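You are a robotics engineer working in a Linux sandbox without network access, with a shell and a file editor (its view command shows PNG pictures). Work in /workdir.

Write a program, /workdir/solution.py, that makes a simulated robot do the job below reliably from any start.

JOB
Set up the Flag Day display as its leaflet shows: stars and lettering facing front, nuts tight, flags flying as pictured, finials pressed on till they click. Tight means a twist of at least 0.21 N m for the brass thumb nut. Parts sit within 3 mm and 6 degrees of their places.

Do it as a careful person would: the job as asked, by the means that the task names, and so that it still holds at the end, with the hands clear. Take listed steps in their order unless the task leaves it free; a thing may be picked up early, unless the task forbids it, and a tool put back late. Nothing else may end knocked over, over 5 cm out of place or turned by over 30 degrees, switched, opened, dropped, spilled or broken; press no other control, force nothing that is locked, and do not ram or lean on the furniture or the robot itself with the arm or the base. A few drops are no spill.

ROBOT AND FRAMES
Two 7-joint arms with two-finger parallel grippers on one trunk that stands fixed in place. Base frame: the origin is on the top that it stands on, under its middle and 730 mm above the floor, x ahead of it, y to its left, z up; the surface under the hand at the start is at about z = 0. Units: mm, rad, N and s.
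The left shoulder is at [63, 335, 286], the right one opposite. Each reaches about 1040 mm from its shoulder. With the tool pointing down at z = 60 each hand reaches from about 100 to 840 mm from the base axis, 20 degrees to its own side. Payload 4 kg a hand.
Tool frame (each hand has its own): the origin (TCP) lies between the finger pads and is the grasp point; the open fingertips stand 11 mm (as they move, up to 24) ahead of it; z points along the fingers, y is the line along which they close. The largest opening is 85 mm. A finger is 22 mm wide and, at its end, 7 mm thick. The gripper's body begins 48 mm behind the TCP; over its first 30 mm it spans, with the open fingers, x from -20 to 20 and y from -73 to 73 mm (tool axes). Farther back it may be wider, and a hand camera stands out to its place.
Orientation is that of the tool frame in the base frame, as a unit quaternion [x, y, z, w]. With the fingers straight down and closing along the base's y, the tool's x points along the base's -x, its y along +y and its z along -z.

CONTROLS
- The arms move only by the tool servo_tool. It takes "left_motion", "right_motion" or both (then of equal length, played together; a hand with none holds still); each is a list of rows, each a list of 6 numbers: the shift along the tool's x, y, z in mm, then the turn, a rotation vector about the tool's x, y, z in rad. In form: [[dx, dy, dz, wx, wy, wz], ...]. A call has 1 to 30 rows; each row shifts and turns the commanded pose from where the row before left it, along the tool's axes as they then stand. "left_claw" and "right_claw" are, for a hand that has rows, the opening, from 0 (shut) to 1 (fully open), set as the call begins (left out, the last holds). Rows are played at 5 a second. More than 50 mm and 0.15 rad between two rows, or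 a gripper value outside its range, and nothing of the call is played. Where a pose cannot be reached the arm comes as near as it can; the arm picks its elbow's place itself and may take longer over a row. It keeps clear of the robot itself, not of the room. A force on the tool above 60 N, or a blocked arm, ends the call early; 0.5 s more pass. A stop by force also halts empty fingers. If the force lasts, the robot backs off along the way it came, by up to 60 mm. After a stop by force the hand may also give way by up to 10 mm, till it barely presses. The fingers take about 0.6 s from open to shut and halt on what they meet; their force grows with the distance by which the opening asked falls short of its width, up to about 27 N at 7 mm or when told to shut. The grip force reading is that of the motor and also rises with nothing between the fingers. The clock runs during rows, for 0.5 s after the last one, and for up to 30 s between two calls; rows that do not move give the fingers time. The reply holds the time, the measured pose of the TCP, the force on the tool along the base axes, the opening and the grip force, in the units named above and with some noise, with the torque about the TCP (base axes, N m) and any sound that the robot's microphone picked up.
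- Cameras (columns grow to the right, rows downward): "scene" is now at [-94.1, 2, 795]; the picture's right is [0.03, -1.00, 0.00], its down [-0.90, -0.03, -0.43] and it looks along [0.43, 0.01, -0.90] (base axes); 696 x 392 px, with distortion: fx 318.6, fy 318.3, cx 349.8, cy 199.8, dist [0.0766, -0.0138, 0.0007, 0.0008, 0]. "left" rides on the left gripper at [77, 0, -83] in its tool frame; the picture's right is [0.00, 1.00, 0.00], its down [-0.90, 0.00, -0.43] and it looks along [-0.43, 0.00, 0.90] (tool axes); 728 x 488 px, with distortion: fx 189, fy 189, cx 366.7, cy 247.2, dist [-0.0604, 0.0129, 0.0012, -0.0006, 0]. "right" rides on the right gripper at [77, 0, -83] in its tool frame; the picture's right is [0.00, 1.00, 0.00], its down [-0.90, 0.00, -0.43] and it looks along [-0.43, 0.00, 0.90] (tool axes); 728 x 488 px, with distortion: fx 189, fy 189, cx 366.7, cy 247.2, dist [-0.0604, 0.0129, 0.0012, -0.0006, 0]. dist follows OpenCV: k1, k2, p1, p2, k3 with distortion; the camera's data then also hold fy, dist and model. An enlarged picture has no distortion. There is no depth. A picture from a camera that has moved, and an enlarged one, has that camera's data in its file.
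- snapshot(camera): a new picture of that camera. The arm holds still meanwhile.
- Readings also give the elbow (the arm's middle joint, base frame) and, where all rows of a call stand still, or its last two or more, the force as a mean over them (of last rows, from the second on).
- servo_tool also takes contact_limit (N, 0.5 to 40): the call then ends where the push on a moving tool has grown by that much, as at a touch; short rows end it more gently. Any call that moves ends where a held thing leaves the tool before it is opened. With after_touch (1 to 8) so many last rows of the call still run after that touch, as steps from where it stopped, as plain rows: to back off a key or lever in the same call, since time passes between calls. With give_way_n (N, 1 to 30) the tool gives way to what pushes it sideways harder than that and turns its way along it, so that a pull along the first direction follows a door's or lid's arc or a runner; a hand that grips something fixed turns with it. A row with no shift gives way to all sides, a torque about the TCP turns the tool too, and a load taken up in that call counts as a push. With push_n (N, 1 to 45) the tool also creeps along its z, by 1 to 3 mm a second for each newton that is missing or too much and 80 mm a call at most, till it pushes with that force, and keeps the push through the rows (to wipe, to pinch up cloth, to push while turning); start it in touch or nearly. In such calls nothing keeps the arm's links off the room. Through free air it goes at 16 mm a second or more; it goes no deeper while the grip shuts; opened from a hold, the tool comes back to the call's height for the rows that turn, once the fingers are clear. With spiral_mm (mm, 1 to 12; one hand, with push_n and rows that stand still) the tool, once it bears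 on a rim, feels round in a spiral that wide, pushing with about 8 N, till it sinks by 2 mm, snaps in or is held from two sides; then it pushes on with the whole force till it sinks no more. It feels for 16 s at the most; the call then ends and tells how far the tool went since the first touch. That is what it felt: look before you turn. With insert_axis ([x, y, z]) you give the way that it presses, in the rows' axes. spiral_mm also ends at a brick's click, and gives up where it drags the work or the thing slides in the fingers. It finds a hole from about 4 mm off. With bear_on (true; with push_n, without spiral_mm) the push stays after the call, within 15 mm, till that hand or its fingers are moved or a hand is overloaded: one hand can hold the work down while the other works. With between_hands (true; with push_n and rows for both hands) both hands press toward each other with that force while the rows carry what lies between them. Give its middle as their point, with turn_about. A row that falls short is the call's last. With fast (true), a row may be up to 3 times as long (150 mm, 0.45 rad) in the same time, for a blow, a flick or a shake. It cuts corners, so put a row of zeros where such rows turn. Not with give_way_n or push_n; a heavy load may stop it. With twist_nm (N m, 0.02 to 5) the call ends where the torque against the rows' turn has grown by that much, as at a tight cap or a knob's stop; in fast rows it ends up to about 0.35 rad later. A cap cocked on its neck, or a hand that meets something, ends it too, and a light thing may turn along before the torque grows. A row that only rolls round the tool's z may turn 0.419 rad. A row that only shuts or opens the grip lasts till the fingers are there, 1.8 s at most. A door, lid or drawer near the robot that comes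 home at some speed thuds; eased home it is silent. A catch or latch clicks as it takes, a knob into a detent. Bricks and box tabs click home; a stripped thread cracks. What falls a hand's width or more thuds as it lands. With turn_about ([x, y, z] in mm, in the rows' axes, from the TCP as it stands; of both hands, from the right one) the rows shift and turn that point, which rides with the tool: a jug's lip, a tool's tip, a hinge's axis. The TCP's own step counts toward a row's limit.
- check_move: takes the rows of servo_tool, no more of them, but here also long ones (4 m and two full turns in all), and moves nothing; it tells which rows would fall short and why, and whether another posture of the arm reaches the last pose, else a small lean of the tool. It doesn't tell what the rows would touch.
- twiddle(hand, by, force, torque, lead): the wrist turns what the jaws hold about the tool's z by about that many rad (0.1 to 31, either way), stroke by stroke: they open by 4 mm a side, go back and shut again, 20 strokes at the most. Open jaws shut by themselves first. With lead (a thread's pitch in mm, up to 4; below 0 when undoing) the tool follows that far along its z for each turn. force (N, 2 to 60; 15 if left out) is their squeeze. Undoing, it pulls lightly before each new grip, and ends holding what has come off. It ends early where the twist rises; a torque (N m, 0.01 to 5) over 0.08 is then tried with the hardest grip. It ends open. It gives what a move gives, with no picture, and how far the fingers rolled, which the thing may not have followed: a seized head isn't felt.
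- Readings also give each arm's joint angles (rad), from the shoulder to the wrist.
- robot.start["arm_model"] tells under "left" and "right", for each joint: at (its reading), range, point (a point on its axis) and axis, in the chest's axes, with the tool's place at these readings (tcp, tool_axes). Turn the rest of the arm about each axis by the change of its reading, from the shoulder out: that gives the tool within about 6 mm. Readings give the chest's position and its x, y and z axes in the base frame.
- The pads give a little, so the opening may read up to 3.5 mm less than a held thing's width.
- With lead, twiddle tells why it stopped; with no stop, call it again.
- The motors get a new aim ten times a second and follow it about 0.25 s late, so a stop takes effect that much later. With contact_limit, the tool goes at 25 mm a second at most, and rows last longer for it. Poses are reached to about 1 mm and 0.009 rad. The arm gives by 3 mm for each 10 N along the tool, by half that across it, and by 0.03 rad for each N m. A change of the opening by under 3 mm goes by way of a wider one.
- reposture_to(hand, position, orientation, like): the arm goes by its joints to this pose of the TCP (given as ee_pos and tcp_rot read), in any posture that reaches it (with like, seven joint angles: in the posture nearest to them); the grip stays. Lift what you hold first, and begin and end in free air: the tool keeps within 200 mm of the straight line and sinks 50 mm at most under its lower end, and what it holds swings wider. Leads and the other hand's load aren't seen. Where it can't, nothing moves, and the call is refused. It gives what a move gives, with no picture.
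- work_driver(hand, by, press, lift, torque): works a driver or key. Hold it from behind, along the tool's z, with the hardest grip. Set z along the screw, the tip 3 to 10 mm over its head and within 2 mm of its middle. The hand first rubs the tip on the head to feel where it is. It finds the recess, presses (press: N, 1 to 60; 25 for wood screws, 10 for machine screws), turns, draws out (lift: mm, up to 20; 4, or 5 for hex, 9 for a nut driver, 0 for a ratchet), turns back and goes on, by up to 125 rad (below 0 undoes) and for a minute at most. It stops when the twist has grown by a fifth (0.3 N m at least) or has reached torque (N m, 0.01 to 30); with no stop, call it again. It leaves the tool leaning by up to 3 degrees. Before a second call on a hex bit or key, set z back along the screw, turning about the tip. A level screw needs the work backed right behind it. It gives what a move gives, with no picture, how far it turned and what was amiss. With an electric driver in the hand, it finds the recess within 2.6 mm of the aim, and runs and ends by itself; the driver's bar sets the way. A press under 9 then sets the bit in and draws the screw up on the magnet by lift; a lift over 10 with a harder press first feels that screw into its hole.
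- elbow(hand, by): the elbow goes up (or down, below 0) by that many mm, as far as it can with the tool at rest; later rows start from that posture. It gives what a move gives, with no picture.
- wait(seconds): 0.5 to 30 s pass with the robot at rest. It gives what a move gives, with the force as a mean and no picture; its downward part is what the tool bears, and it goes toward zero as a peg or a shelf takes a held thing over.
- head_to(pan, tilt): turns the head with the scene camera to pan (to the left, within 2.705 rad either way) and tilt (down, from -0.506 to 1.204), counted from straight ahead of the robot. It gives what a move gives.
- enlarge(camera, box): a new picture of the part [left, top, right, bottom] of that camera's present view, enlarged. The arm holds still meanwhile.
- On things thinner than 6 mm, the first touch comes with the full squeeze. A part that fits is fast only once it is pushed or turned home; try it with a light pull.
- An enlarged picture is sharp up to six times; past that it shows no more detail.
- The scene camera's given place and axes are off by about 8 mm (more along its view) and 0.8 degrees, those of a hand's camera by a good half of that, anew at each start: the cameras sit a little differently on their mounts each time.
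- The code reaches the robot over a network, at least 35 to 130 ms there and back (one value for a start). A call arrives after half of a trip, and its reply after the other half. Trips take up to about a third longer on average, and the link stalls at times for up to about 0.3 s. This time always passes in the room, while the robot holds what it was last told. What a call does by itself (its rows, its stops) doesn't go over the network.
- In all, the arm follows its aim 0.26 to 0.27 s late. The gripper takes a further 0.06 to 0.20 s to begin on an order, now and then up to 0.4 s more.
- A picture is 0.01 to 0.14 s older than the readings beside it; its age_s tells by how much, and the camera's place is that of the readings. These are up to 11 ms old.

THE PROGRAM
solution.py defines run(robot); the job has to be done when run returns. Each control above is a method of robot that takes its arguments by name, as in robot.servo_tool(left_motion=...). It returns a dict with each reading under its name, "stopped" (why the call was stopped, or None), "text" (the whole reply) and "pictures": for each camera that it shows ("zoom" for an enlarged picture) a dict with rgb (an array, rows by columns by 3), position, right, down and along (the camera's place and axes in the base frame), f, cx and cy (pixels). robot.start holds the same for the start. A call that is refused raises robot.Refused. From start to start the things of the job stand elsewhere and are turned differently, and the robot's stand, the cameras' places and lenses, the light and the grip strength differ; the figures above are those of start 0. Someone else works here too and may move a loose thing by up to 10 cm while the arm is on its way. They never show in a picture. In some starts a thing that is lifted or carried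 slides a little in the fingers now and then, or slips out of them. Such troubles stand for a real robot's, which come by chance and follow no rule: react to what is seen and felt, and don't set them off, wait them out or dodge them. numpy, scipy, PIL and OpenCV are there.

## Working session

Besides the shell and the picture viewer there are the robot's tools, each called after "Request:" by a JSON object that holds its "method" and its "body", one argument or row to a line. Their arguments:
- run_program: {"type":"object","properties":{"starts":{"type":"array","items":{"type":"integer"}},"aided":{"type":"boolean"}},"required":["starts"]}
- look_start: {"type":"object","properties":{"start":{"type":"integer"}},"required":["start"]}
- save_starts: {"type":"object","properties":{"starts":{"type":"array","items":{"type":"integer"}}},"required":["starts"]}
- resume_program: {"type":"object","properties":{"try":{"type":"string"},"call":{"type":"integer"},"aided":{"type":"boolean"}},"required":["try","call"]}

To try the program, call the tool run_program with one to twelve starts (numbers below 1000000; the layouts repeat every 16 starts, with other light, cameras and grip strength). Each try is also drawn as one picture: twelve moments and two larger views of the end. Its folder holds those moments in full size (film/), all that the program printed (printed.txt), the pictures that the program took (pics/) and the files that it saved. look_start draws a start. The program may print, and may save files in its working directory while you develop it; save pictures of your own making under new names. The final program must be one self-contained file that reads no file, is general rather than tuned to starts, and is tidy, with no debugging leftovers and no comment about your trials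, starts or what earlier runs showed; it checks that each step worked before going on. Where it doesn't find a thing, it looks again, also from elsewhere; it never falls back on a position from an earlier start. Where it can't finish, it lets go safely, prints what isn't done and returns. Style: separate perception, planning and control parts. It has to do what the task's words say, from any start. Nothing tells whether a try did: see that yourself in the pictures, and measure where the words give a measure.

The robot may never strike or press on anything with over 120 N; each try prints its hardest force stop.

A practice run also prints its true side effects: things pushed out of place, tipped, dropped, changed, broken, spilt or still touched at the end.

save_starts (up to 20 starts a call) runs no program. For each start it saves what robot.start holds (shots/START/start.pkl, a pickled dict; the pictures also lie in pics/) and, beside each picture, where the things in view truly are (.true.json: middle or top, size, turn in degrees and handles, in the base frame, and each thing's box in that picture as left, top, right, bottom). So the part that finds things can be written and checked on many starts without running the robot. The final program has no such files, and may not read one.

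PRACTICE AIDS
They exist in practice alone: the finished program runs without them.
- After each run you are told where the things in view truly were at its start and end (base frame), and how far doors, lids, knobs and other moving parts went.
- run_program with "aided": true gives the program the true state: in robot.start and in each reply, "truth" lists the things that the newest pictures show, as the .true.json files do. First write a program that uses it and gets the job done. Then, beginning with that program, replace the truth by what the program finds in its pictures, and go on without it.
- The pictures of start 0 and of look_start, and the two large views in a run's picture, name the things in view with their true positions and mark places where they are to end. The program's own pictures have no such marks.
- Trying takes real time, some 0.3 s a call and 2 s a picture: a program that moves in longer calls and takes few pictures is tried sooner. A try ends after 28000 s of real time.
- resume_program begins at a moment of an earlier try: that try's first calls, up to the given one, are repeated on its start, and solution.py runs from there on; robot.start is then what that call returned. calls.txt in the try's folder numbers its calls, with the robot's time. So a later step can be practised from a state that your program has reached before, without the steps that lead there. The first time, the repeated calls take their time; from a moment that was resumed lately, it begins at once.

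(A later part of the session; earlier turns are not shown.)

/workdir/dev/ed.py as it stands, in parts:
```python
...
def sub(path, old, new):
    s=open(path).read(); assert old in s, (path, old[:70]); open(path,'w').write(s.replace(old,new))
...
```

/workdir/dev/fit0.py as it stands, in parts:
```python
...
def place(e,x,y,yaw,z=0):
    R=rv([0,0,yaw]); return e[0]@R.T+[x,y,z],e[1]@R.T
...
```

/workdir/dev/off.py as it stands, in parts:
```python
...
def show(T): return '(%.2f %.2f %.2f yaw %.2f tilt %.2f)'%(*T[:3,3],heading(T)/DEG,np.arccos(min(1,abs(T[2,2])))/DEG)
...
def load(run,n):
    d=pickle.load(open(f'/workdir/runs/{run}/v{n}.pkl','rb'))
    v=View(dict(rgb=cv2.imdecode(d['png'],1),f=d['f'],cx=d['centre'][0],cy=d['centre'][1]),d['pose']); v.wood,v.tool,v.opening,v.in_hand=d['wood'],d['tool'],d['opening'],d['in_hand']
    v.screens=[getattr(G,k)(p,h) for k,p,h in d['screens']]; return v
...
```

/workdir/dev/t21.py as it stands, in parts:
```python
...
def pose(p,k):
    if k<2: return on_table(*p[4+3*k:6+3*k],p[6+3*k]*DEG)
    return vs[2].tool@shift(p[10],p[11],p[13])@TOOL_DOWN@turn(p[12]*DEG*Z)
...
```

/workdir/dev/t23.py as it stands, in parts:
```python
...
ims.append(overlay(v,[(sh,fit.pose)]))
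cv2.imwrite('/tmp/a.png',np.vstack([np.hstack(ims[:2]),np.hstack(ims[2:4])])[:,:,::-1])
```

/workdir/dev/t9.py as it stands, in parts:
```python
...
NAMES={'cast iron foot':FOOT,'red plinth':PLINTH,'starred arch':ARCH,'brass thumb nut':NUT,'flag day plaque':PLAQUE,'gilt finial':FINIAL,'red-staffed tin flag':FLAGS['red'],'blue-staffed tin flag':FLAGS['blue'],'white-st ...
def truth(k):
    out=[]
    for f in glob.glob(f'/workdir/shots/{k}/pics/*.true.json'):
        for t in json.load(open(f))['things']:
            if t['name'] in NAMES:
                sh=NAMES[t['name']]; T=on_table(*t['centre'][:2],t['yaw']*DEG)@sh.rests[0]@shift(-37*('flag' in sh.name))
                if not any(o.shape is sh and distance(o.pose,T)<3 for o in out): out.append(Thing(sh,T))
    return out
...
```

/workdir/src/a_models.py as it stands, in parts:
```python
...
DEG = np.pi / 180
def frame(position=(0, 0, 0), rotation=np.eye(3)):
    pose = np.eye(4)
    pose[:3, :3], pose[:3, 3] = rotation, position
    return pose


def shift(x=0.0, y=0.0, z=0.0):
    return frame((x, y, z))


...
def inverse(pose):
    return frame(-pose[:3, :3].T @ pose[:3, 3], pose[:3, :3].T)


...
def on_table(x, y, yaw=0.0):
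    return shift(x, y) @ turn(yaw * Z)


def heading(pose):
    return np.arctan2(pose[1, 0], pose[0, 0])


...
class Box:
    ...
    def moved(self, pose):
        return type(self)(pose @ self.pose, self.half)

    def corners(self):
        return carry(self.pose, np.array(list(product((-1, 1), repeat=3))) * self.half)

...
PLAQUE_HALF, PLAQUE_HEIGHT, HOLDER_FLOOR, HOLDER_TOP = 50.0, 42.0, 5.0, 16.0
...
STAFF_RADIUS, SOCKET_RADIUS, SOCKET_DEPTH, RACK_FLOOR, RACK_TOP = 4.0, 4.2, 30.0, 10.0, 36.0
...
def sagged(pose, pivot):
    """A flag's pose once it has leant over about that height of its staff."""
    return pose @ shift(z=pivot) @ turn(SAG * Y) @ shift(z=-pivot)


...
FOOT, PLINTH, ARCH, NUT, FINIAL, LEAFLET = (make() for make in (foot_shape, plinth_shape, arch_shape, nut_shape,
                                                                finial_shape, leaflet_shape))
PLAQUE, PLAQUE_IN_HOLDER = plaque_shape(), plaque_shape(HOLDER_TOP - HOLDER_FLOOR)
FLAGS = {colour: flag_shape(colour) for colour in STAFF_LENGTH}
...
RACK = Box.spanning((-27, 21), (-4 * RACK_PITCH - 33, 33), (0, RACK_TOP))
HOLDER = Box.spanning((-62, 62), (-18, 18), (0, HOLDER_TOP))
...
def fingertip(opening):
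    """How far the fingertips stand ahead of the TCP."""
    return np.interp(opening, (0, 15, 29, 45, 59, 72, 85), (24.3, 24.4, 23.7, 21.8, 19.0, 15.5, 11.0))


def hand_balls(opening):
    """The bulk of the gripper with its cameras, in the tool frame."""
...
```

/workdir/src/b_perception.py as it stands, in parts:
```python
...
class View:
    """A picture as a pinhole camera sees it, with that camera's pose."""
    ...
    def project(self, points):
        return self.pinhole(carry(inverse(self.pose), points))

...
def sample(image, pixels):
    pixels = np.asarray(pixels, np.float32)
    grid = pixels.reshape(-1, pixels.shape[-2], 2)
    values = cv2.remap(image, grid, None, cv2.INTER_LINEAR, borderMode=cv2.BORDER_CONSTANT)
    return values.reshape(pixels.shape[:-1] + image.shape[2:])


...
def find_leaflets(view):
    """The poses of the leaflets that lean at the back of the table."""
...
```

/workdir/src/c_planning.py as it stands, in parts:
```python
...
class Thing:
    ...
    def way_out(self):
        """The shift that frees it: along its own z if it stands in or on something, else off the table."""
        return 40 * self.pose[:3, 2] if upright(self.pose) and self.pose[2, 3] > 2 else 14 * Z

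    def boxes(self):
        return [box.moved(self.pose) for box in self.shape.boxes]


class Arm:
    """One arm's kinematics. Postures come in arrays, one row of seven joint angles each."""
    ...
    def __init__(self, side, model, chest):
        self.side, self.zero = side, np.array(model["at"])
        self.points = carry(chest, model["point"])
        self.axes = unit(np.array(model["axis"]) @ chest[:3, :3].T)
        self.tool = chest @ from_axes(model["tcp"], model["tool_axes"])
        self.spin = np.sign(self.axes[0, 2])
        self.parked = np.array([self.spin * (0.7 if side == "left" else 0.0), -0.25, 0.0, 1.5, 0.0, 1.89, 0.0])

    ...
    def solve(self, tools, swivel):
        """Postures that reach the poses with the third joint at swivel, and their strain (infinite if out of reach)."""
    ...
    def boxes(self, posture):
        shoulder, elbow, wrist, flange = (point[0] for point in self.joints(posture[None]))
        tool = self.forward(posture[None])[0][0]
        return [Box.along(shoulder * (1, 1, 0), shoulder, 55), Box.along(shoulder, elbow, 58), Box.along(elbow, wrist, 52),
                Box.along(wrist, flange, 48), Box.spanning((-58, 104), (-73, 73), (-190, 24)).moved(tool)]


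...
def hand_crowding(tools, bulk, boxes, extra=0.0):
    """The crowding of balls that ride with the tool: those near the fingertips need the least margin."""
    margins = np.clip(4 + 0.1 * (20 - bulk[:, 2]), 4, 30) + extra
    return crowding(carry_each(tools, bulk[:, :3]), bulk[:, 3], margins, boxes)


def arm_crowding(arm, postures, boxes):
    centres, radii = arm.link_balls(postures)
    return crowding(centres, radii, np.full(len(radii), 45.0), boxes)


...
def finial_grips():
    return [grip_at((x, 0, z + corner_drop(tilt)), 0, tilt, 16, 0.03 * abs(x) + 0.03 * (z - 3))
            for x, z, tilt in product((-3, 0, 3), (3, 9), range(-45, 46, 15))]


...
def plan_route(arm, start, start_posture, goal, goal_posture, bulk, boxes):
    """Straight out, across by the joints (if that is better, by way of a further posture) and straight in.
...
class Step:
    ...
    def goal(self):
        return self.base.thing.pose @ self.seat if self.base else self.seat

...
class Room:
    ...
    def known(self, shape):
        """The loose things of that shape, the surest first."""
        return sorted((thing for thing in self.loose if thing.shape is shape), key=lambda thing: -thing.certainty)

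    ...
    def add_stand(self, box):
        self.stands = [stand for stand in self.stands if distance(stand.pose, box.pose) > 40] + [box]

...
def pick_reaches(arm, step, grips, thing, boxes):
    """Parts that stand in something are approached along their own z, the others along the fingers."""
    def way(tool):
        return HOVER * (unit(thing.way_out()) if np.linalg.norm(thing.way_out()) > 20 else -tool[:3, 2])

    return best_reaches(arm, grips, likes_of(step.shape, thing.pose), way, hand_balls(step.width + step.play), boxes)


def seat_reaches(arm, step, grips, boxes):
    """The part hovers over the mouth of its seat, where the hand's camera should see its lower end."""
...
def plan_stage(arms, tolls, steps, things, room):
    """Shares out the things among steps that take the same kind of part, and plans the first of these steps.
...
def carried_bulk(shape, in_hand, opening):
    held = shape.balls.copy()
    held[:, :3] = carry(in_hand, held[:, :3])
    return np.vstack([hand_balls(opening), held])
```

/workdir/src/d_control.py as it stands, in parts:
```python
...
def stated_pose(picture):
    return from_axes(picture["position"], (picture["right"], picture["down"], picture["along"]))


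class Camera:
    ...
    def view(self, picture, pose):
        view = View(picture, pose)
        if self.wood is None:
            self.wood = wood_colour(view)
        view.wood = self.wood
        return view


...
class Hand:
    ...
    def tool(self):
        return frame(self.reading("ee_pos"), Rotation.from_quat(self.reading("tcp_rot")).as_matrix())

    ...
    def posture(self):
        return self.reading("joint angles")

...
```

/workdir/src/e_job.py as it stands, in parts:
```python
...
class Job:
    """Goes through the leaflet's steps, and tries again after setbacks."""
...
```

```bash
cd /workdir; cat dev/t9.py; cat dev/off.py; cat dev/t24.py; cat dev/sum.sh; cat dev/ed.py; ls dev runs | head -120; nproc; free -g
```

```text
from off import *
import json
NAMES={'cast iron foot':FOOT,'red plinth':PLINTH,'starred arch':ARCH,'brass thumb nut':NUT,'flag day plaque':PLAQUE,'gilt finial':FINIAL,'red-staffed tin flag':FLAGS['red'],'blue-staffed tin flag':FLAGS['blue'],'white-staffed tin flag':FLAGS['white']}
def truth(k):
    out=[]
    for f in glob.glob(f'/workdir/shots/{k}/pics/*.true.json'):
        for t in json.load(open(f))['things']:
            if t['name'] in NAMES:
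                sh=NAMES[t['name']]; T=on_table(*t['centre'][:2],t['yaw']*DEG)@sh.rests[0]@shift(-37*('flag' in sh.name))
                if not any(o.shape is sh and distance(o.pose,T)<3 for o in out): out.append(Thing(sh,T))
    return out
if __name__=='__main__':
  for k in range(16):
    s=pickle.load(open(f'/workdir/shots/{k}/start.pkl','rb')); th=truth(k)
    foot=[t for t in th if t.shape is FOOT]
    print(k,len(th),[show(t.pose) for t in foot],'L',np.round(s['left_ee_pos']),'R',np.round(s['right_ee_pos']),np.round(s['right_elbow']), s['left_joint angles'][6],s['right_joint angles'][6], s['head pan, tilt'])
    print('    flags',[(round(t.pose[0,3]),round(t.pose[1,3]),round(heading(t.pose)/DEG)) for t in th if 'flag' in t.shape.name])
import sys,pickle,glob,time,types
G=types.ModuleType('G'); sys.modules['G']=G
exec(compile(''.join(open(f).read() for f in sorted(glob.glob('/workdir/src/[a-e]_*.py'))),'src','exec'),G.__dict__)
from G import *
from mont import mont
np.set_printoptions(precision=2,suppress=True,linewidth=200)
def overlay(v,items):
    im=v.rgb.copy()
    for shape,pose in items:
        pts,n,h=visible_edges(shape,inverse(v.pose)@pose,v)
        for u,hh in zip(v.project(carry(pose,pts)),h): cv2.circle(im,(int(u[0]*16),int(u[1]*16)),12,(255,255,0) if hh else (0,255,0),-1,cv2.LINE_AA,4)
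    return im
def show(T): return '(%.2f %.2f %.2f yaw %.2f tilt %.2f)'%(*T[:3,3],heading(T)/DEG,np.arccos(min(1,abs(T[2,2])))/DEG)
G.trace=lambda *a,**k: None
G.checkpoint=G.trace
def load(run,n):
    d=pickle.load(open(f'/workdir/runs/{run}/v{n}.pkl','rb'))
    v=View(dict(rgb=cv2.imdecode(d['png'],1),f=d['f'],cx=d['centre'][0],cy=d['centre'][1]),d['pose']); v.wood,v.tool,v.opening,v.in_hand=d['wood'],d['tool'],d['opening'],d['in_hand']
    v.screens=[getattr(G,k)(p,h) for k,p,h in d['screens']]; return v
import json
def pic(path):
    d=json.load(open(path+'.json')); d['rgb']=cv2.imread(path+'.png')[:,:,::-1]; return d
from off import *
import re
src=open('/workdir/dev/tail.py').read()
exec(src[src.index('_SHAPES ='):src.index('def _short')].replace('_pickle','pickle'),G.__dict__); G.pickle=pickle
class R: pass
def restore(run,n):
    r=R(); r.start={}; r.Refused=Exception
    return G._restore(r,f'/workdir/runs/{run}/state_{n}.pkl')
if __name__=='__main__':
    job,_,_=restore('026_start0',222); hand=job.hand
    steps=[s for s in job.stages[6] if s.thing is None]; things=[t for t in job.room.loose if t.shape is steps[0].shape]
    plan=plan_stage([h.arm for h in job.hands.values()],{'left':.5,'right':0},steps,things,job.room)
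    job.room.loose.remove(plan.thing); ih=inverse(plan.grip); boxes=job.obstacles(hand)
    reach=seat_reaches(hand.arm,plan.step,[plan.grip],boxes)[0]
    start=shift(z=36)@plan.pick.part@plan.grip; q=hand.arm.solve(start[None],plan.pick.posture[2])[0][0]
    bulk=carried_bulk(plan.step.shape,ih,8)
    route=plan_route(hand.arm,start,q,reach.hover,reach.posture,bulk,boxes); print(route)
    for a,b in zip(route,route[1:]):
        for s in np.linspace(0,1,9):
            p=a+s*(b-a); T=hand.arm.forward(p[None])[0][0]; pts=carry(T@ih,plan.step.shape.balls[:,:3])
            print('%.2f'%s,T[:3,3].round(),'tip',(T@ih)[:3,3].round(),'staff dir',(T@ih)[:3,2],[round(float(bx.gaps(pts).min())) for bx in hand.arm.boxes(p)[:3]], round(min(bx.gaps(pts).min() for bx in boxes)))
#!/bin/bash
# sum.sh RUNPREFIX : a short account of each try
for d in /workdir/runs/$1_*; do echo "== $(basename $d) $(tail -1 $d/log.txt)"
awk '/^[0-9]+ /{n=$1} /^\* plan /{if(p)printf "%s:%d ",p,k; p=$3 $4 $5; sub(/right$|left$|[0-9.]+$/,"",p); p=substr($0,8); sub(/ <.*/,"",p); gsub(/finial of the/,"F",p); gsub(/ flag/,"",p); gsub(/left/,"l",p); gsub(/right/,"r",p); gsub(/ /,"_",p); k=0} /^\* enter/{k++} /SETBACK|setback|STOPPED|MISPLACED|REFUSED|Error|heard=(thud|[^s])|left the|leaves|searched in hand/{printf "\n   !%s %s\n", n, substr($0,1,170)} /^\* twist /{printf "t%s ", $NF} END{printf "%s:%d\n",p,k}' $d/log.txt; done
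import os; os.chdir('/workdir')
def sub(path, old, new):
    s=open(path).read(); assert old in s, (path, old[:70]); open(path,'w').write(s.replace(old,new))
def cut(path, start, end, new):
    s=open(path).read(); i=s.index(start); j=s.index(end,i) if end else len(s); open(path,'w').write(s[:i]+new+s[j:])
A,B,C,D,J=[f'src/{n}.py' for n in ('a_models','b_perception','c_planning','d_control','e_job')]
TAIL='dev/tail.py'
dev:
__pycache__
build.sh
cal0.npy
cal8.npy
cal8b.npy
e1.py
ed.py
fit0.py
kin0.py
lib0.py
log.sh
m8.pkl
mont.py
off.py
shapefit.py
sum.sh
t1.py
t10.py
t11.py
t12.py
t13.py
t14.py
t15.py
t16.py
t17.py
t18.py
t19.py
t2.py
t20.py
t21.py
t22.py
t23.py
t24.py
t25.py
t26.py
t27.py
t3.py
t4.py
t5.py
t6.py
t7.py
t8.py
t9.py
tail.py
x1.py

runs:
002_start0
003_start4
004_start0
005_start0
006_start0
007_start0
007_start3
007_start7
008_start0
009_start0
010_start0
011_start0
012_start0
013_start0
014_start0
015_start0
016_start0
017_start0
018_start0
019_start0
020_start0
021_start0
022_start0
023_start0
024_start0
025_start0
026_start0
027_start0
028_start0
029_start0
029_start16
029_start19
029_start23
029_start3
029_start7
030_start1
030_start2
030_start4
030_start5
2
               total        used        free      shared  buff/cache   available
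Mem:               3           0           3           0           0           3
Swap:              0           0           0
```

```bash
cd /workdir/dev; python3 - <<'E'
from t9 import *
for k in range(16):
    th=truth(k); names={}
    for f in glob.glob(f'/workdir/shots/{k}/pics/*.true.json'):
        for t in json.load(open(f))['things']:
            if t['name'] not in NAMES: names.setdefault(t['name'],set()).add((tuple(np.round(t.get('centre',[0,0,0]))),round(t.get('yaw',0))))
    from collections import Counter
    print(k,dict(Counter(t.shape.name for t in th)))
    if k<2: print(names)
E
cat ../runs/030_start5/../030_start5/log.txt | grep -E '^\* (foot|leaflet|finial|nut|plinth|arch|plaque|.* flag) <' 
```

```text
0 {'foot': 1, 'plinth': 1, 'arch': 1, 'red flag': 2, 'blue flag': 2, 'white flag': 1, 'plaque': 1, 'finial': 5, 'nut': 2}
{}
1 {'foot': 1, 'plinth': 1, 'arch': 1, 'red flag': 2, 'blue flag': 2, 'white flag': 1, 'plaque': 1, 'finial': 5, 'nut': 2}
{}
2 {'foot': 1, 'plinth': 1, 'arch': 1, 'red flag': 2, 'blue flag': 2, 'white flag': 1, 'plaque': 1, 'finial': 5, 'nut': 2}
3 {'foot': 1, 'plinth': 1, 'arch': 1, 'red flag': 2, 'blue flag': 2, 'white flag': 1, 'plaque': 1, 'finial': 5, 'nut': 2}
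4 {'foot': 1, 'plinth': 1, 'arch': 1, 'red flag': 2, 'blue flag': 2, 'white flag': 1, 'plaque': 1, 'finial': 5, 'nut': 2}
5 {'foot': 1, 'plinth': 1, 'arch': 1, 'red flag': 2, 'blue flag': 2, 'white flag': 1, 'plaque': 1, 'finial': 5, 'nut': 2}
6 {'foot': 1, 'plinth': 1, 'arch': 1, 'red flag': 2, 'blue flag': 2, 'white flag': 1, 'plaque': 1, 'finial': 5, 'nut': 2}
7 {'foot': 1, 'plinth': 1, 'arch': 1, 'red flag': 2, 'blue flag': 2, 'white flag': 1, 'plaque': 1, 'finial': 5, 'nut': 2}
8 {'foot': 1, 'plinth': 1, 'arch': 1, 'red flag': 2, 'blue flag': 2, 'white flag': 1, 'plaque': 1, 'finial': 5, 'nut': 2}
9 {'foot': 1, 'plinth': 1, 'arch': 1, 'red flag': 2, 'blue flag': 2, 'white flag': 1, 'plaque': 1, 'finial': 5, 'nut': 2}
10 {'foot': 1, 'plinth': 1, 'arch': 1, 'red flag': 2, 'blue flag': 2, 'white flag': 1, 'plaque': 1, 'finial': 5, 'nut': 2}
11 {'foot': 1, 'plinth': 1, 'arch': 1, 'red flag': 2, 'blue flag': 2, 'white flag': 1, 'plaque': 1, 'finial': 5, 'nut': 2}
12 {'foot': 1, 'plinth': 1, 'arch': 1, 'red flag': 2, 'blue flag': 2, 'white flag': 1, 'plaque': 1, 'finial': 5, 'nut': 2}
13 {'foot': 1, 'plinth': 1, 'arch': 1, 'red flag': 2, 'blue flag': 2, 'white flag': 1, 'plaque': 1, 'finial': 5, 'nut': 2}
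14 {'foot': 1, 'plinth': 1, 'arch': 1, 'red flag': 2, 'blue flag': 2, 'white flag': 1, 'plaque': 1, 'finial': 5, 'nut': 2}
15 {'foot': 1, 'plinth': 1, 'arch': 1, 'red flag': 2, 'blue flag': 2, 'white flag': 1, 'plaque': 1, 'finial': 5, 'nut': 2}
* foot <353.52 -58.03 0.00 | 0.00 0.00 -99.52> 0.00
* leaflet <550.00 -8.00 0.00 | 0.00 0.00 -87.00> 0.00
* leaflet <545.00 664.00 0.00 | 0.00 0.00 -90.00> 0.00
* finial <206.20 -30.10 0.00 | 0.00 0.00 0.00> 40
* white flag <486.09 -288.54 10.06 | 0.00 2.00 -91.50> 0.00
* blue flag <430.11 -287.07 10.06 | 0.00 2.00 -91.50> 0.00
* blue flag <374.13 -285.60 10.06 | 0.00 2.00 -91.50> 0.00
* red flag <318.15 -284.14 10.06 | 0.00 2.00 -91.50> 0.00
* red flag <262.17 -282.67 10.06 | 0.00 2.00 -91.50> 0.00
* nut <475.84 107.95 -0.00 | 0.00 0.00 20.95> 30
* plaque <482.05 -24.16 5.00 | 0.00 0.00 -71.07> 60
* plinth <313.71 149.19 0.00 | 0.00 0.00 -2.33> 154
* nut <469.44 -156.71 -0.00 | 0.00 0.00 -0.54> 23
* arch <371.22 260.84 -0.00 | 0.00 0.00 -18.75> 122
* pick white flag <486.09 -288.54 10.06 | 0.00 2.00 -91.50> fit[sup 0.96/0.92 n 78 v [ 0.71 -0.15  0.  ] mr [-3.2  6.9  0. ] sd [1.81 0.2  0.  ]] @o031
* pick right blue flag <430.11 -287.07 10.06 | 0.00 2.00 -91.50> fit[sup 0.65/0.56 n 57 v [ 2.93 -2.36  0.  ] mr [-8.6 -1.5  0. ] sd [0.3  1.78 0.  ]] @o035
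* pick left blue flag <374.13 -285.60 10.06 | 0.00 2.00 -91.50> fit[sup 0.75/0.63 n 43 v [ 0.81 -1.    0.  ] mr [-4.6  8.9  0. ] sd [1.97 0.27 0.  ]] @o039
* pick right red flag <318.15 -284.14 10.06 | 0.00 2.00 -91.50> fit[sup 0.92/0.78 n 93 v [ 4.71 -2.99  0.  ] mr [-18.1  -3.    0. ] sd [0.17 1.62 0.  ]] @o043
* pick left red flag <262.17 -282.67 10.06 | 0.00 2.00 -91.50> fit[sup 0.85/0.14 n 91 v [ 5.14 -0.79  0.  ] mr [-3.6 -0.2  0. ] sd [0.19 1.69 0.  ]] @o047
* pick finial of the right red flag <160.74 -28.15 0.00 | 0.00 0.00 -105.00> fit[sup 0.94/0.89 n 93 v [-0.57 -0.53  0.  ] mr [0. 0. 0.] sd [0.04 0.06 0.  ]] @o051
* pick finial of the left blue flag <206.20 -30.10 0.00 | 0.00 0.00 -120.00> fit[sup 0.98/0.88 n 99 v [ 0.06 -0.94  0.  ] mr [0. 0. 0.] sd [0.04 0.05 0.  ]] @o054
* pick finial of the right blue flag <195.34 26.50 0.00 | 0.00 0.00 -105.00> fit[sup 0.85/0.69 n 74 v [-0.18 -0.4   0.  ] mr [0. 0. 0.] sd [0.04 0.05 0.  ]] @o057
* pick finial of the white flag <193.02 -91.06 0.00 | 0.00 0.00 -120.00> fit[sup 0.93/0.80 n 92 v [-1.34 -0.49  0.  ] mr [0. 0. 0.] sd [0.04 0.06 0.  ]] @o060
```

```bash
cd /workdir/dev; python3 - <<'E'
from t9 import *
for k in range(16):
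    th=truth(k); foot=[t for t in th if t.shape is FOOT][0]
    f=lambda s:[(round(t.pose[0,3]),round(t.pose[1,3])) for t in th if t.shape is s]
    wf=[t for t in th if t.shape is FLAGS['white']][0]
    print(k,'foot',f(FOOT),round(heading(foot.pose)/DEG),'fin',f(FINIAL),'nut',f(NUT),'plq',f(PLAQUE),'pl',f(PLINTH),'ar',f(ARCH),'white',f(FLAGS['white']),round(heading(wf.pose)/DEG))
E
```

```text
0 foot [(348, -69)] -102 fin [(220, 73), (184, -49), (206, 6), (202, -91), (230, -45)] nut [(490, 74), (487, -169)] plq [(482, -39)] pl [(265, 150)] ar [(235, 265)] white [(413, -273)] -66
1 foot [(364, -44)] -87 fin [(268, 32), (265, -27), (179, -69), (251, -107), (201, -107)] nut [(414, 132), (469, -142)] plq [(515, -45)] pl [(283, 315)] ar [(253, 184)] white [(491, -249)] -82
2 foot [(348, -67)] -87 fin [(189, 16), (195, -51), (251, 39), (251, -36), (220, -162)] nut [(485, 84), (478, -146)] plq [(471, -27)] pl [(360, 150)] ar [(273, 284)] white [(438, -295)] -89
3 foot [(225, 39)] -93 fin [(107, 164), (91, 47), (104, 120), (129, 50), (132, 7)] nut [(377, 181), (389, 82)] plq [(330, 82)] pl [(255, 252)] ar [(288, 327)] white [(367, -209)] -106
4 foot [(346, -57)] 81 fin [(332, 124), (199, -106), (214, 40), (238, -102), (209, -166)] nut [(471, 71), (491, -123)] plq [(477, -24)] pl [(414, 185)] ar [(367, 286)] white [(478, -268)] -87
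5 foot [(354, -58)] -100 fin [(160, -27), (195, 27), (207, -30), (192, -90), (326, -221)] nut [(475, 108), (468, -156)] plq [(482, -24)] pl [(314, 149)] ar [(372, 261)] white [(486, -292)] -92
6 foot [(244, 21)] -87 fin [(115, 218), (71, 38), (145, 53), (143, 7), (150, -74)] nut [(377, 156), (351, 40)] plq [(410, 62)] pl [(278, 251)] ar [(323, 366)] white [(357, -186)] -77
7 foot [(343, -369)] -100 fin [(287, -208), (350, -166), (238, -348), (197, -385), (243, -482)] nut [(480, -196), (458, -469)] plq [(473, -314)] pl [(327, -101)] ar [(186, 33)] white [(431, -599)] -82
8 foot [(338, -44)] -92 fin [(181, -6), (203, 37), (246, 35), (204, -76), (250, -157)] nut [(449, 109), (489, -136)] plq [(463, -27)] pl [(247, 170)] ar [(563, 229)] white [(402, -229)] -74
9 foot [(365, -32)] -91 fin [(255, 75), (277, 21), (196, -2), (232, 3), (276, -165)] nut [(427, 152), (361, -219)] plq [(473, -25)] pl [(257, 160)] ar [(257, 299)] white [(433, -314)] -94
10 foot [(357, -26)] -89 fin [(151, -41), (221, 42), (215, -5), (226, -48), (245, -173)] nut [(463, 63), (450, -182)] plq [(458, -35)] pl [(355, 161)] ar [(292, 276)] white [(446, -296)] -88
11 foot [(317, -55)] 91 fin [(188, -62), (202, 59), (224, 4), (230, -79), (248, -206)] nut [(416, 33), (474, -137)] plq [(469, -25)] pl [(303, 174)] ar [(605, 203)] white [(417, -279)] -66
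12 foot [(366, -32)] -86 fin [(145, -48), (250, 87), (244, 40), (196, -2), (219, -137)] nut [(482, 71), (486, -146)] plq [(471, -44)] pl [(327, 166)] ar [(292, 258)] white [(406, -220)] -90
13 foot [(344, -234)] -100 fin [(170, -231), (191, -189), (218, -241), (226, -284), (195, -373)] nut [(472, -116), (493, -341)] plq [(484, -242)] pl [(264, -21)] ar [(228, 77)] white [(412, -578)] -120
14 foot [(289, -72)] -91 fin [(108, -24), (187, 4), (169, -57), (193, -132), (191, -243)] nut [(430, 47), (344, -238)] plq [(423, -96)] pl [(276, 137)] ar [(216, 245)] white [(427, -388)] -110
15 foot [(298, -33)] -88 fin [(235, 123), (150, 107), (147, -41), (210, -15), (138, 16)] nut [(429, 138), (428, -86)] plq [(418, 18)] pl [(272, 214)] ar [(237, 375)] white [(432, -218)] -69
```

View /workdir/start0/pics/000_scene.png

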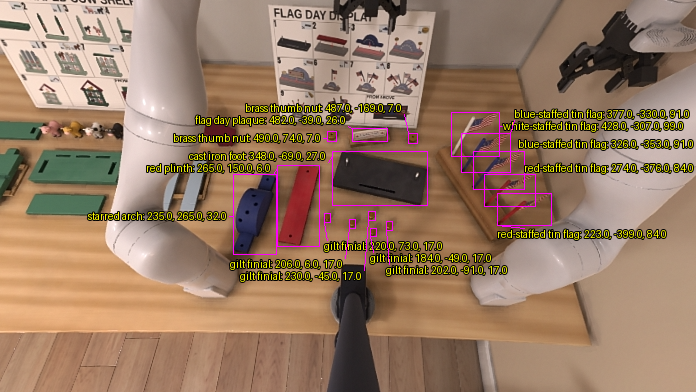

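```bash
cd /workdir/dev; python3 - <<'E'
from ed import *
sub(C,'''        self.parked = np.array([self.spin * (0.7 if side == "left" else 0.0), -0.25, 0.0, 1.5, 0.0, 1.89, 0.0])''',
'''        # Out of the other arm's way: the left arm turns aside, the right one, which has the wall beside it, stands up.
        self.parked = np.array([0.7 * self.spin, -0.25, 0, 1.5, 0, 1.89, 0] if side == "left" else [0, -0.45, 0, 0.75, 0, 1.3, 0])''')
sub(C,'''for x, z, tilt in product((-3, 0, 3), (3, 9), range(-45, 46, 15))]''','''for x, z, tilt in product((-6, -3, 0, 3, 6), (3, 9), range(-45, 46, 15))]''')
E
cat > dry.py <<'E'
from t9 import *
import sys
class R: pass
def world(k):
    s=pickle.load(open(f'/workdir/shots/{k}/start.pkl','rb')); r=R(); r.start=s; r.Refused=Exception
    job=Job(r); P=job.place; room=P.room; th=truth(k)
    room.foot=[t for t in th if t.shape is FOOT][0]; room.loose=[t for t in th if t.shape is not FOOT]; job.foot.thing=room.foot
    v=P.head.camera.view(s['pictures']['scene'],stated_pose(s['pictures']['scene']))
    ls=find_leaflets(v); fp=room.foot.pose[:3,3]
    if not any(abs(l[1,3]-fp[1])<200 for l in ls): ls.append(on_table(fp[0]+200,fp[1]+50,-90*DEG))
    room.leaflets=[Thing(LEAFLET,l) for l in ls]
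    w=room.known(FLAGS['white'])[0]; rack=w.pose@shift(z=-RACK_FLOOR); room.add_stand(RACK.moved(rack))
    room.right_limit=min(room.right_limit,RACK.moved(rack).corners()[:,1].min()-105)
    room.add_stand(HOLDER.moved(room.known(PLAQUE)[0].pose@shift(z=-HOLDER_FLOOR)))
    return job
def dry(k):
    job=world(k); P=job.place; room=P.room; arms=[h.arm for h in P.hands.values()]; side='right'; cal={'right'}; out=[]; t0=time.time()
    for steps in job.stages:
        while todo:=[s for s in steps if s.thing is None]:
            tolls={s:0 if s==side else .25 if s in cal else .5 for s in ('left','right')}
            try: plan=plan_stage(arms,tolls,todo,room.known(todo[0].shape)[:len(todo)],room)
            except Setback as e: out.append('FAIL[%s %s]'%([s.name for s in todo],[t.pose[:2,3] for t in room.known(todo[0].shape)])); break
            side=plan.arm.side; cal.add(side); room.loose.remove(plan.thing); st=plan.step
            other=[a for a in arms if a is not plan.arm][0]; boxes=room.boxes()+other.boxes(other.parked)
            reach=seat_reaches(plan.arm,st,[plan.grip],boxes)[0]; start=frame(plan.thing.way_out())@plan.pick.part@plan.grip
            q=plan.arm.solve(start[None],plan.pick.posture[2])[0][0]
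            try: n=len(plan_route(plan.arm,start,q,reach.hover,reach.posture,carried_bulk(st.shape,inverse(plan.grip),st.width),boxes))
            except Setback: n=99
            tilt=np.arccos(-plan.grip[2,2])/DEG
            out.append('%s%s:%.1f%s%s'%(''.join(w[0] for w in st.name.split() if w not in('of','the')),'@L' if side=='left' else '',plan.cost,'/%d'%tilt if tilt>20 else '',{2:'',3:'v',99:'NOROUTE'}[n]))
            st.thing=Thing(st.shape,sagged(reach.part,15) if st.shape in FLAGS.values() else reach.part); room.mounted.append(st.thing)
    print(k,' '.join(out),'%.0fs'%(time.time()-t0),flush=True)
if __name__=='__main__':
    for k in map(int,sys.argv[1:]): dry(k)
E
export OMP_NUM_THREADS=1; (python3 dry.py 0 1 2 3 4 5 6 7 > /tmp/d0 2>&1 &  python3 dry.py 8 9 10 11 12 13 14 15 > /tmp/d1 2>&1; wait); cat /tmp/d0 /tmp/d1
```

```text
0 p:0.4 a:0.1 ln:0.1 rn:0.1 p:1.1/30 wf:0.1 rbf:0.2 lbf:0.2v rrf:0.7 lrf:0.8/30v flrf:0.4/30 frrf:0.2 flbf:0.0 frbf:0.1 fwf:0.1 68s
1 p:0.4 a:0.1 ln:0.2 rn:0.1 p:1.1/30 wf:0.1 rbf:0.2 lbf:0.1v rrf:0.6 lrf@L:0.9v flrf@L:0.2 flbf@L:0.0 frbf@L:0.2 fwf@L:0.0 frrf:0.3 76s
Traceback (most recent call last):
  File "/workdir/dev/dry.py", line 34, in <module>
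    for k in map(int,sys.argv[1:]): dry(k)
                                    ~~~^^^
  File "/workdir/dev/dry.py", line 21, in dry
    try: plan=plan_stage(arms,tolls,todo,room.known(todo[0].shape)[:len(todo)],room)
              ~~~~~~~~~~^^^^^^^^^^^^^^^^^^^^^^^^^^^^^^^^^^^^^^^^^^^^^^^^^^^^^^^^^^^^
  File "src", line 1265, in plan_stage
  File "src", line 1232, in seat_reaches
  File "src", line 1143, in goal
AttributeError: 'NoneType' object has no attribute 'pose'
8 p:0.4 a:0.1 ln:0.1 rn:0.1 p:1.0/30 wf:0.1 rbf:0.2 lbf:0.2 rrf:0.9 lrf@L:0.9v flrf@L:0.2 flbf@L:0.0 frbf@L:0.2 fwf@L:0.1 frrf:0.4 79s
9 p:0.4 a:0.1 ln:0.1 rn:0.2 p:1.0/30 wf:0.1 rbf:0.2 lbf:0.2v rrf:0.6 lrf@L:0.8 flrf@L:0.1 flbf@L:0.0 frbf@L:0.2 fwf@L:0.1 frrf:0.3 61s
10 p:0.4 a:0.0 ln:0.1 rn:0.1 p:1.1/30 wf:0.1 rbf:0.2 lbf:0.2 rrf:0.6 lrf@L:0.9v flrf@L:0.2 flbf@L:0.0 frbf@L:0.1 fwf@L:0.0 frrf:0.3 60s
11 p:0.4 a:0.1 ln:0.2 rn:0.1 p:1.1/30 wf:0.1 rbf:0.3 lbf:0.1 rrf:2.0 lrf:0.4/30v flrf:0.2 flbf:0.1 frbf:0.0 fwf:0.1 frrf@L:0.6 58s
12 p:0.5 a:0.1 ln:0.5 rn:0.1 p:1.1/30 wf:0.1 rbf:0.2 lbf:0.1v rrf:0.5 lrf@L:0.9 flrf@L:0.2 flbf@L:0.0 frbf@L:0.2 fwf@L:0.0 frrf:0.3 58s
13 p:0.4 a:0.1 ln:0.1 rn:0.4 p:1.5 wf:0.1 rbf:0.2 lbf:0.1 rrf:0.6 lrf:0.3v flrf:0.5/30 frrf:0.5 frbf:0.5/30 fwf:0.3/30 flbf:0.4/30 65s
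14 p:0.4 a:0.1 ln:0.1 rn:0.5 p:1.0/30 wf:0.1 rbf:0.2 lbf:0.2 rrf:0.8 lrf@L:1.2 flrf@L:0.2 frrf@L:0.6/30 flbf@L:0.0 frbf@L:0.2 fwf@L:0.0 60s
Traceback (most recent call last):
  File "/workdir/dev/dry.py", line 34, in <module>
    for k in map(int,sys.argv[1:]): dry(k)
                                    ~~~^^^
  File "/workdir/dev/dry.py", line 21, in dry
    try: plan=plan_stage(arms,tolls,todo,room.known(todo[0].shape)[:len(todo)],room)
              ~~~~~~~~~~^^^^^^^^^^^^^^^^^^^^^^^^^^^^^^^^^^^^^^^^^^^^^^^^^^^^^^^^^^^^
  File "src", line 1265, in plan_stage
  File "src", line 1232, in seat_reaches
  File "src", line 1143, in goal
AttributeError: 'NoneType' object has no attribute 'pose'
```

```bash
cd /workdir/dev; sed -i "s/\[t.pose\[:2,3\] for t in room.known(todo\[0\].shape)\])); break/[t.pose[:2,3] for t in room.known(todo[0].shape)])); print(k,' '.join(out),flush=True); return job/" dry.py
export OMP_NUM_THREADS=1; (python3 dry.py 2 3 4 5 > /tmp/d0 2>&1 &  python3 dry.py 15 6 7 > /tmp/d1 2>&1; wait); cat /tmp/d0 /tmp/d1
```

```text
2 p:0.4 a:0.1 ln:0.1 rn:0.2 p:1.0/30 wf:0.1 rbf:0.2 lbf:0.1v lrf:0.9v FAIL[['right red flag'] [array([ 214.35, -298.01])]]
3 p:0.6 a:0.1 ln:0.1 rn:0.1 p:1.1/30 wf:0.0 rbf:0.4 lbf:0.2 lrf@L:1.4 FAIL[['right red flag'] [array([ 205.2 , -164.43])]]
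4 p:0.4 a:0.0 ln:0.1 rn:0.1 p:1.1/30 wf:0.1 rbf:0.2 lbf:0.1 lrf:0.6/30 rrf@L:0.7 frrf@L:0.0 flbf@L:0.1 frbf@L:0.0 fwf@L:0.1 flrf:0.5 64s
5 p:0.4 a:0.1 ln:0.1 rn:0.1 p:1.1/30 wf:0.1 rbf:0.2 lbf:0.2v rrf:0.7 lrf@L:0.8v flrf@L:0.1 frrf@L:0.8/45 flbf@L:0.0 frbf@L:0.1 fwf@L:0.0 67s
15 p:0.4 a@L:0.9/25 ln@L:0.1 rn@L:0.1 p@L:1.0/30 wf@L:0.2 rbf@L:0.3 lbf@L:0.2 lrf@L:0.8v FAIL[['right red flag'] [array([ 221.74, -297.46])]]
6 p:0.3 a@L:0.8 rn@L:0.1 ln:0.3 p:1.2/30 wf:0.1 rbf:0.4 lbf:0.2v rrf:1.5 lrf@L:3.0v flrf@L:0.8/30 frrf@L:0.7/30 frbf@L:0.1 flbf:0.9/29 fwf:0.0 65s
7 p:0.4 a:0.2 ln:0.1 rn:0.1 p:1.1/30 wf:0.1 rbf:0.2 lbf:0.1 rrf:0.9/30 lrf:0.3v frrf:0.7/29 flbf:0.3/30 frbf:0.1 fwf:0.1 flrf@L:0.5 79s
```

```bash
cd /workdir/dev; cat > t28.py <<'E'
from dry import *
def upto(k,n):
    job=world(k); room=job.place.room
    for steps in job.stages[:n]:
        for st in steps:
            room.loose.remove(room.known(st.shape)[0]); g=st.goal()
            st.thing=Thing(st.shape,sagged(g,15) if st.shape in FLAGS.values() else g); room.mounted.append(st.thing)
    return job
def desc(g):
    z=g.tool[:3,2]; y=g.tool[:3,1]; tip=(g.tool@shift(z=fingertip(8)))[:3,3]
    return 'cam%+d%+d z(%+.2f %+.2f) tip(%.0f %.0f)'%(round(g.tool[0,0]),round(g.tool[1,0]),z[0],z[1],tip[1],tip[2])
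if __name__=='__main__':
  for k in map(int,sys.argv[1:]):
    job=upto(k,6); room=job.place.room; arms=[h.arm for h in job.place.hands.values()]; steps=job.stages[6]; things=room.known(FLAGS['red'])
    grips=steps[0].grips; tools=[g.tool for g in grips]; print('layout',k,[t.pose[:2,3] for t in things],room.right_limit)
    for arm,other in zip(arms,reversed(arms)):
        parked=other.boxes(other.parked)
        seats=[seat_reaches(arm,s,tools,room.boxes()+parked) for s in steps]; picks=[pick_reaches(arm,steps[0],tools,t,room.boxes(without=t)+parked) for t in things]
        for i,g in enumerate(grips):
            c=[s[i].cost for s in seats]+[p[i].cost for p in picks]
            if np.isfinite(c[0]): print(arm.side,desc(g),'%.2f'%g.cost,np.round(c,2))
E
python3 t28.py 2 3 15
```

```text
layout 2 [array([ 214.35, -298.01]), array([ 270.35, -297.01])] -437.41666666666663
layout 3 [array([ 151.2 , -148.43]), array([ 205.2 , -164.43])] -430.0
layout 15 [array([ 221.74, -297.46]), array([ 274.74, -277.46])] -435.16327620918696
```

```bash
cd /workdir/dev; cat > t29.py <<'E'
from t28 import *
for k in map(int,sys.argv[1:]):
    job=upto(k,6); room=job.place.room; arms=[h.arm for h in job.place.hands.values()]; st=job.stages[6][0]
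    print('layout',k,show(room.foot.pose),room.right_limit)
    way=(st.entry+20)*st.goal()[:3,2]
    for g in st.grips:
        tool=st.goal()@g.tool; strokes=np.array([frame(s*way)@tool for s in (0,.3,1)])
        hc=hand_crowding(strokes,hand_balls(8),room.boxes())
        if np.isfinite(hc).all():
            line='%s %.2f hand %.2f'%(desc(g),g.cost,hc.max())
            for arm,other in zip(arms,reversed(arms)):
                res=[]
                for sw in Arm.SWIVELS:
                    q,s=arm.solve(strokes,sw)
                    if np.isfinite(s).all(): res.append('%.1f+%.1f'%(s.max(),arm_crowding(arm,q,room.boxes()+other.boxes(other.parked)).max()))
                    else:
                        i=np.argmax(s); bad=[f'j{j+1}={q[i,j]:.1f}' for j in range(7) if not Arm.LOWEST[j]<q[i,j]<Arm.HIGHEST[j]]; res.append(','.join(bad) or 'x')
                line+='\n     %s %s'%(arm.side,res)
            print(line)
E
python3 t29.py 2 | head -70
```

```text
layout 2 (348.00 -67.00 0.00 yaw -87.00 tilt 0.00) -437.41666666666663
cam-1+0 z(-0.54 +0.00) tip(0 126) 0.30 hand 0.87
     left ['j4=-0.4,j6=3.0', 'j4=-0.3,j6=3.1,j7=3.0', 'j4=-0.4,j6=2.9', 'j4=0.3,j6=2.9', 'j4=0.2,j6=2.6']
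     right ['j7=3.1', '0.2+inf', 'j7=-2.9', '0.2+inf', 'j6=2.4']
cam-1+0 z(-0.69 +0.00) tip(0 126) 0.54 hand 0.85
     left ['j4=-0.4,j6=3.1', 'j4=-0.1,j6=3.0', 'j4=-0.4,j6=3.0', 'j4=0.2,j6=2.9', 'j4=0.3,j6=2.6']
     right ['j7=-3.1', '0.3+inf', 'j6=2.0', '0.2+inf', 'j6=2.7']
cam+1+0 z(-0.69 +0.00) tip(0 126) 0.63 hand 1.15
     left ['j4=-0.4,j6=3.1', 'j4=-0.1,j6=3.0', 'j4=-0.4,j6=3.0', 'j4=0.2,j6=2.9', 'j4=0.3,j6=2.6']
     right ['0.0+inf', '0.1+inf', 'j6=2.0', '0.2+inf', 'j6=2.7']
cam+1+0 z(-0.54 +0.00) tip(0 126) 0.40 hand 0.87
     left ['j4=-0.4,j6=3.0', 'j4=-0.3,j6=3.1', 'j4=-0.4,j6=2.9', 'j4=0.3,j6=2.9', 'j4=0.2,j6=2.6']
     right ['0.0+inf', '0.1+inf', '0.2+inf', '0.2+inf', 'j6=2.4']
cam-1+0 z(-0.37 +0.00) tip(0 133) 0.27 hand 0.87
     left ['j4=-0.4,j6=2.8', 'j4=-0.3,j6=3.0,j7=3.1', 'j4=-0.4,j6=2.8', 'j4=0.1,j6=2.9,j7=3.0', 'j4=0.2,j6=2.6']
     right ['j7=3.0', '0.1+inf', 'j7=-3.1', '0.2+inf', 'j6=2.1']
cam-1+0 z(-0.54 +0.00) tip(0 133) 0.44 hand 0.84
     left ['j4=-0.4,j6=3.0', 'j4=-0.3,j6=3.1,j7=3.0', 'j4=-0.4,j6=2.9', 'j4=0.2,j6=2.9', 'j4=0.2,j6=2.6']
     right ['j7=3.1', '0.2+inf', 'j7=-2.9', '0.2+inf', 'j6=2.4']
cam-1+0 z(-0.69 +0.00) tip(0 133) 0.68 hand 0.81
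     left ['j4=-0.4,j6=3.1', 'j4=-0.1,j6=3.0', 'j4=-0.4,j6=3.0', 'j4=0.3,j6=3.0', 'j4=0.3,j6=2.6']
     right ['j7=-3.1', '0.2+inf', 'j6=2.0', '0.2+inf', 'j6=2.6']
cam+1+0 z(-0.69 +0.00) tip(0 133) 0.77 hand 0.87
     left ['j4=-0.4,j6=3.1', 'j4=-0.1,j6=3.0', 'j4=-0.4,j6=3.0', 'j4=0.3,j6=3.0', 'j4=0.3,j6=2.6']
     right ['0.0+inf', '0.1+inf', 'j6=2.0', '0.2+inf', 'j6=2.6']
cam+1+0 z(-0.37 +0.00) tip(0 133) 0.37 hand 0.93
     left ['j4=-0.4,j6=2.8', 'j4=-0.3,j6=3.0', 'j4=-0.4,j6=2.8', 'j4=0.1,j6=2.9', 'j4=0.2,j6=2.6']
     right ['0.0+inf', '0.1+inf', '0.1+inf', '0.2+inf', 'j6=2.1']
cam-1+0 z(-0.19 +0.00) tip(0 139) 0.29 hand 0.87
     left ['j4=-0.4,j6=2.7', 'j4=-0.3,j6=2.8', 'j4=-0.4,j6=2.7', 'j4=0.1,j6=2.8,j7=-3.1', 'j4=0.1,j6=2.5']
     right ['0.2+inf', '0.1+inf', 'j7=3.0', '0.2+inf', 'j7=-3.1']
cam-1+0 z(-0.37 +0.00) tip(0 139) 0.39 hand 0.84
     left ['j4=-0.4,j6=2.8', 'j4=-0.3,j6=3.0,j7=3.1', 'j4=-0.4,j6=2.8', 'j4=0.1,j6=2.9,j7=3.0', 'j4=0.1,j6=2.6']
     right ['j7=3.0', '0.1+inf', 'j7=-3.1', '0.2+inf', 'j6=2.1']
cam-1+0 z(-0.54 +0.00) tip(0 139) 0.56 hand 0.81
     left ['j4=-0.4,j6=3.0', 'j4=-0.3,j6=3.1,j7=2.9', 'j4=-0.4,j6=2.9', 'j4=0.2,j6=2.9', 'j4=0.2,j6=2.6']
     right ['j7=3.1', '0.2+inf', 'j7=-3.0', '0.2+inf', 'j6=2.4']
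cam-1+0 z(-0.69 +0.00) tip(0 139) 0.80 hand 0.78
     left ['j4=-0.4,j6=3.1', 'j4=-0.1,j6=3.0', 'j4=-0.4,j6=3.0', 'j4=-0.0,j6=2.9', 'j4=0.3,j6=2.6']
     right ['j7=-3.1', '0.2+inf', 'j6=2.0', '0.2+inf', 'j6=2.6']
cam+1+0 z(-0.69 +0.00) tip(0 139) 0.89 hand 0.89
     left ['j4=-0.4,j6=3.1', 'j4=-0.1,j6=3.0', 'j4=-0.4,j6=3.0', 'j4=-0.0,j6=2.9', 'j4=0.3,j6=2.6']
     right ['0.0+inf', '0.1+inf', 'j6=2.0', '0.2+inf', 'j6=2.6']
cam+1+0 z(-0.19 +0.00) tip(0 139) 0.39 hand 0.87
     left ['j4=-0.4,j6=2.7', 'j4=-0.3,j6=2.8', 'j4=-0.4,j6=2.7', 'j4=0.1,j6=2.8', 'j4=0.1,j6=2.5']
     right ['0.0+inf', '0.1+inf', '0.1+inf', '0.2+inf', '0.4+inf']
cam+0-1 z(+0.00 +0.71) tip(-4 143) 0.79 hand 0.00
     left ['j4=-0.0,j6=2.1', 'j6=2.0', 'j4=0.0,j6=2.1', 'j6=2.2', 'j4=0.0,j6=2.1']
     right ['j4=3.2', 'j4=3.0,j5=-2.8', 'j4=3.2', 'j4=3.0,j5=-3.3', 'j4=3.2,j6=-1.9,j7=3.1']
cam+0-1 z(+0.00 +0.50) tip(-4 142) 0.48 hand 0.00
     left ['j4=-0.1,j6=2.3', 'j4=0.1,j6=2.2', 'j4=0.1,j6=2.1', 'j4=-0.2,j6=2.2', 'j4=-0.1,j6=2.3']
     right ['j4=2.8', 'j4=2.8', 'j4=2.8', 'j4=2.8,j5=-2.6', 'j4=2.8']
cam+0-1 z(+0.00 +0.26) tip(-4 139) 0.29 hand 0.00
     left ['j4=-0.4,j6=2.5', 'j4=-0.2,j6=2.4', 'j4=-0.3,j6=2.5', 'j6=2.4', 'j4=0.2,j6=2.2']
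     right ['j4=2.5', 'j4=2.5', 'j4=2.5', 'j4=2.5', 'j4=2.5']
cam+0-1 z(+0.00 +0.00) tip(-4 137) 0.23 hand 0.00
     left ['j4=-0.4,j6=2.6', 'j4=-0.3,j6=2.6', 'j4=-0.4,j6=2.6', 'j4=0.3,j6=2.6', 'j4=0.1,j6=2.4']
     right ['0.0+inf', '0.1+inf', '0.1+inf', 'j7=-3.0', '0.2+inf']
cam+0-1 z(-0.00 -0.26) tip(-4 139) 0.29 hand 0.30
     left ['j4=-0.4,j6=2.7', 'j4=-0.3,j6=2.7', 'j4=-0.4,j6=2.7', 'j4=0.1,j6=2.6', 'j4=0.1,j6=2.6']
     right ['0.0+inf', '0.1+inf', '0.1+inf', 'j7=3.1', '0.3+inf']
cam+0+1 z(+0.00 -0.26) tip(-4 139) 0.29 hand 0.30
     left ['j4=-0.4,j6=2.7', 'j4=-0.3,j6=2.7', 'j4=-0.4,j6=2.7', 'j4=0.1,j6=2.6', 'j4=0.1,j6=2.6']
     right ['0.0+inf', '0.1+inf', '0.1+inf', '0.2+inf', '0.3+inf']
cam+0+1 z(+0.00 -0.00) tip(-4 137) 0.23 hand 0.00
     left ['j4=-0.4,j6=2.6', 'j4=-0.3,j6=2.6', 'j4=-0.4,j6=2.6', 'j4=0.3,j6=2.6', 'j4=0.1,j6=2.4']
     right ['0.0+inf', '0.1+inf', '0.1+inf', '0.2+inf', '0.2+inf']
cam+0+1 z(-0.00 +0.26) tip(-4 139) 0.29 hand 0.00
     left ['j4=-0.4,j6=2.5', 'j4=-0.2,j6=2.4', 'j4=-0.3,j6=2.5', 'j6=2.4', 'j4=0.2,j6=2.2']
     right ['j4=2.5', 'j4=2.5', 'j4=2.5', 'j4=2.5', 'j4=2.5']Exception ignored on flushing sys.stdout:
BrokenPipeError: [Errno 32] Broken pipe
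```

```bash
cd /workdir/dev; cat > t30.py <<'E'
from dry import *
ims=[]
for k in range(16):
    s=pickle.load(open(f'/workdir/shots/{k}/start.pkl','rb')); p=s['pictures']['scene']; v=View(p,stated_pose(p))
    foot=[t for t in truth(k) if t.shape is FOOT][0].pose[:3,3]
    xs=np.arange(800,-100,-3.); ys=foot[1]+np.arange(0,-750,-3.)
    g=np.stack(np.meshgrid(xs,ys,[0.],indexing='ij'),-1)[:,:,0]
    im=sample(v.rgb,v.project(g)).copy()
    for d in (400,500): cv2.line(im,(int(d/3),0),(int(d/3),12),(0,255,0),1); cv2.line(im,(int(d/3),288),(int(d/3),300),(0,255,0),1)
    cv2.putText(im,str(k),(5,20),0,.6,(255,255,0),2); ims.append(im)
cv2.imwrite('/tmp/a.png',np.vstack([np.hstack(ims[i:i+6]+[ims[0]*0]*(6-len(ims[i:i+6]))) for i in range(0,16,6)])[:,:,::-1])
E
python3 t30.py
```

```text
(no output)
```

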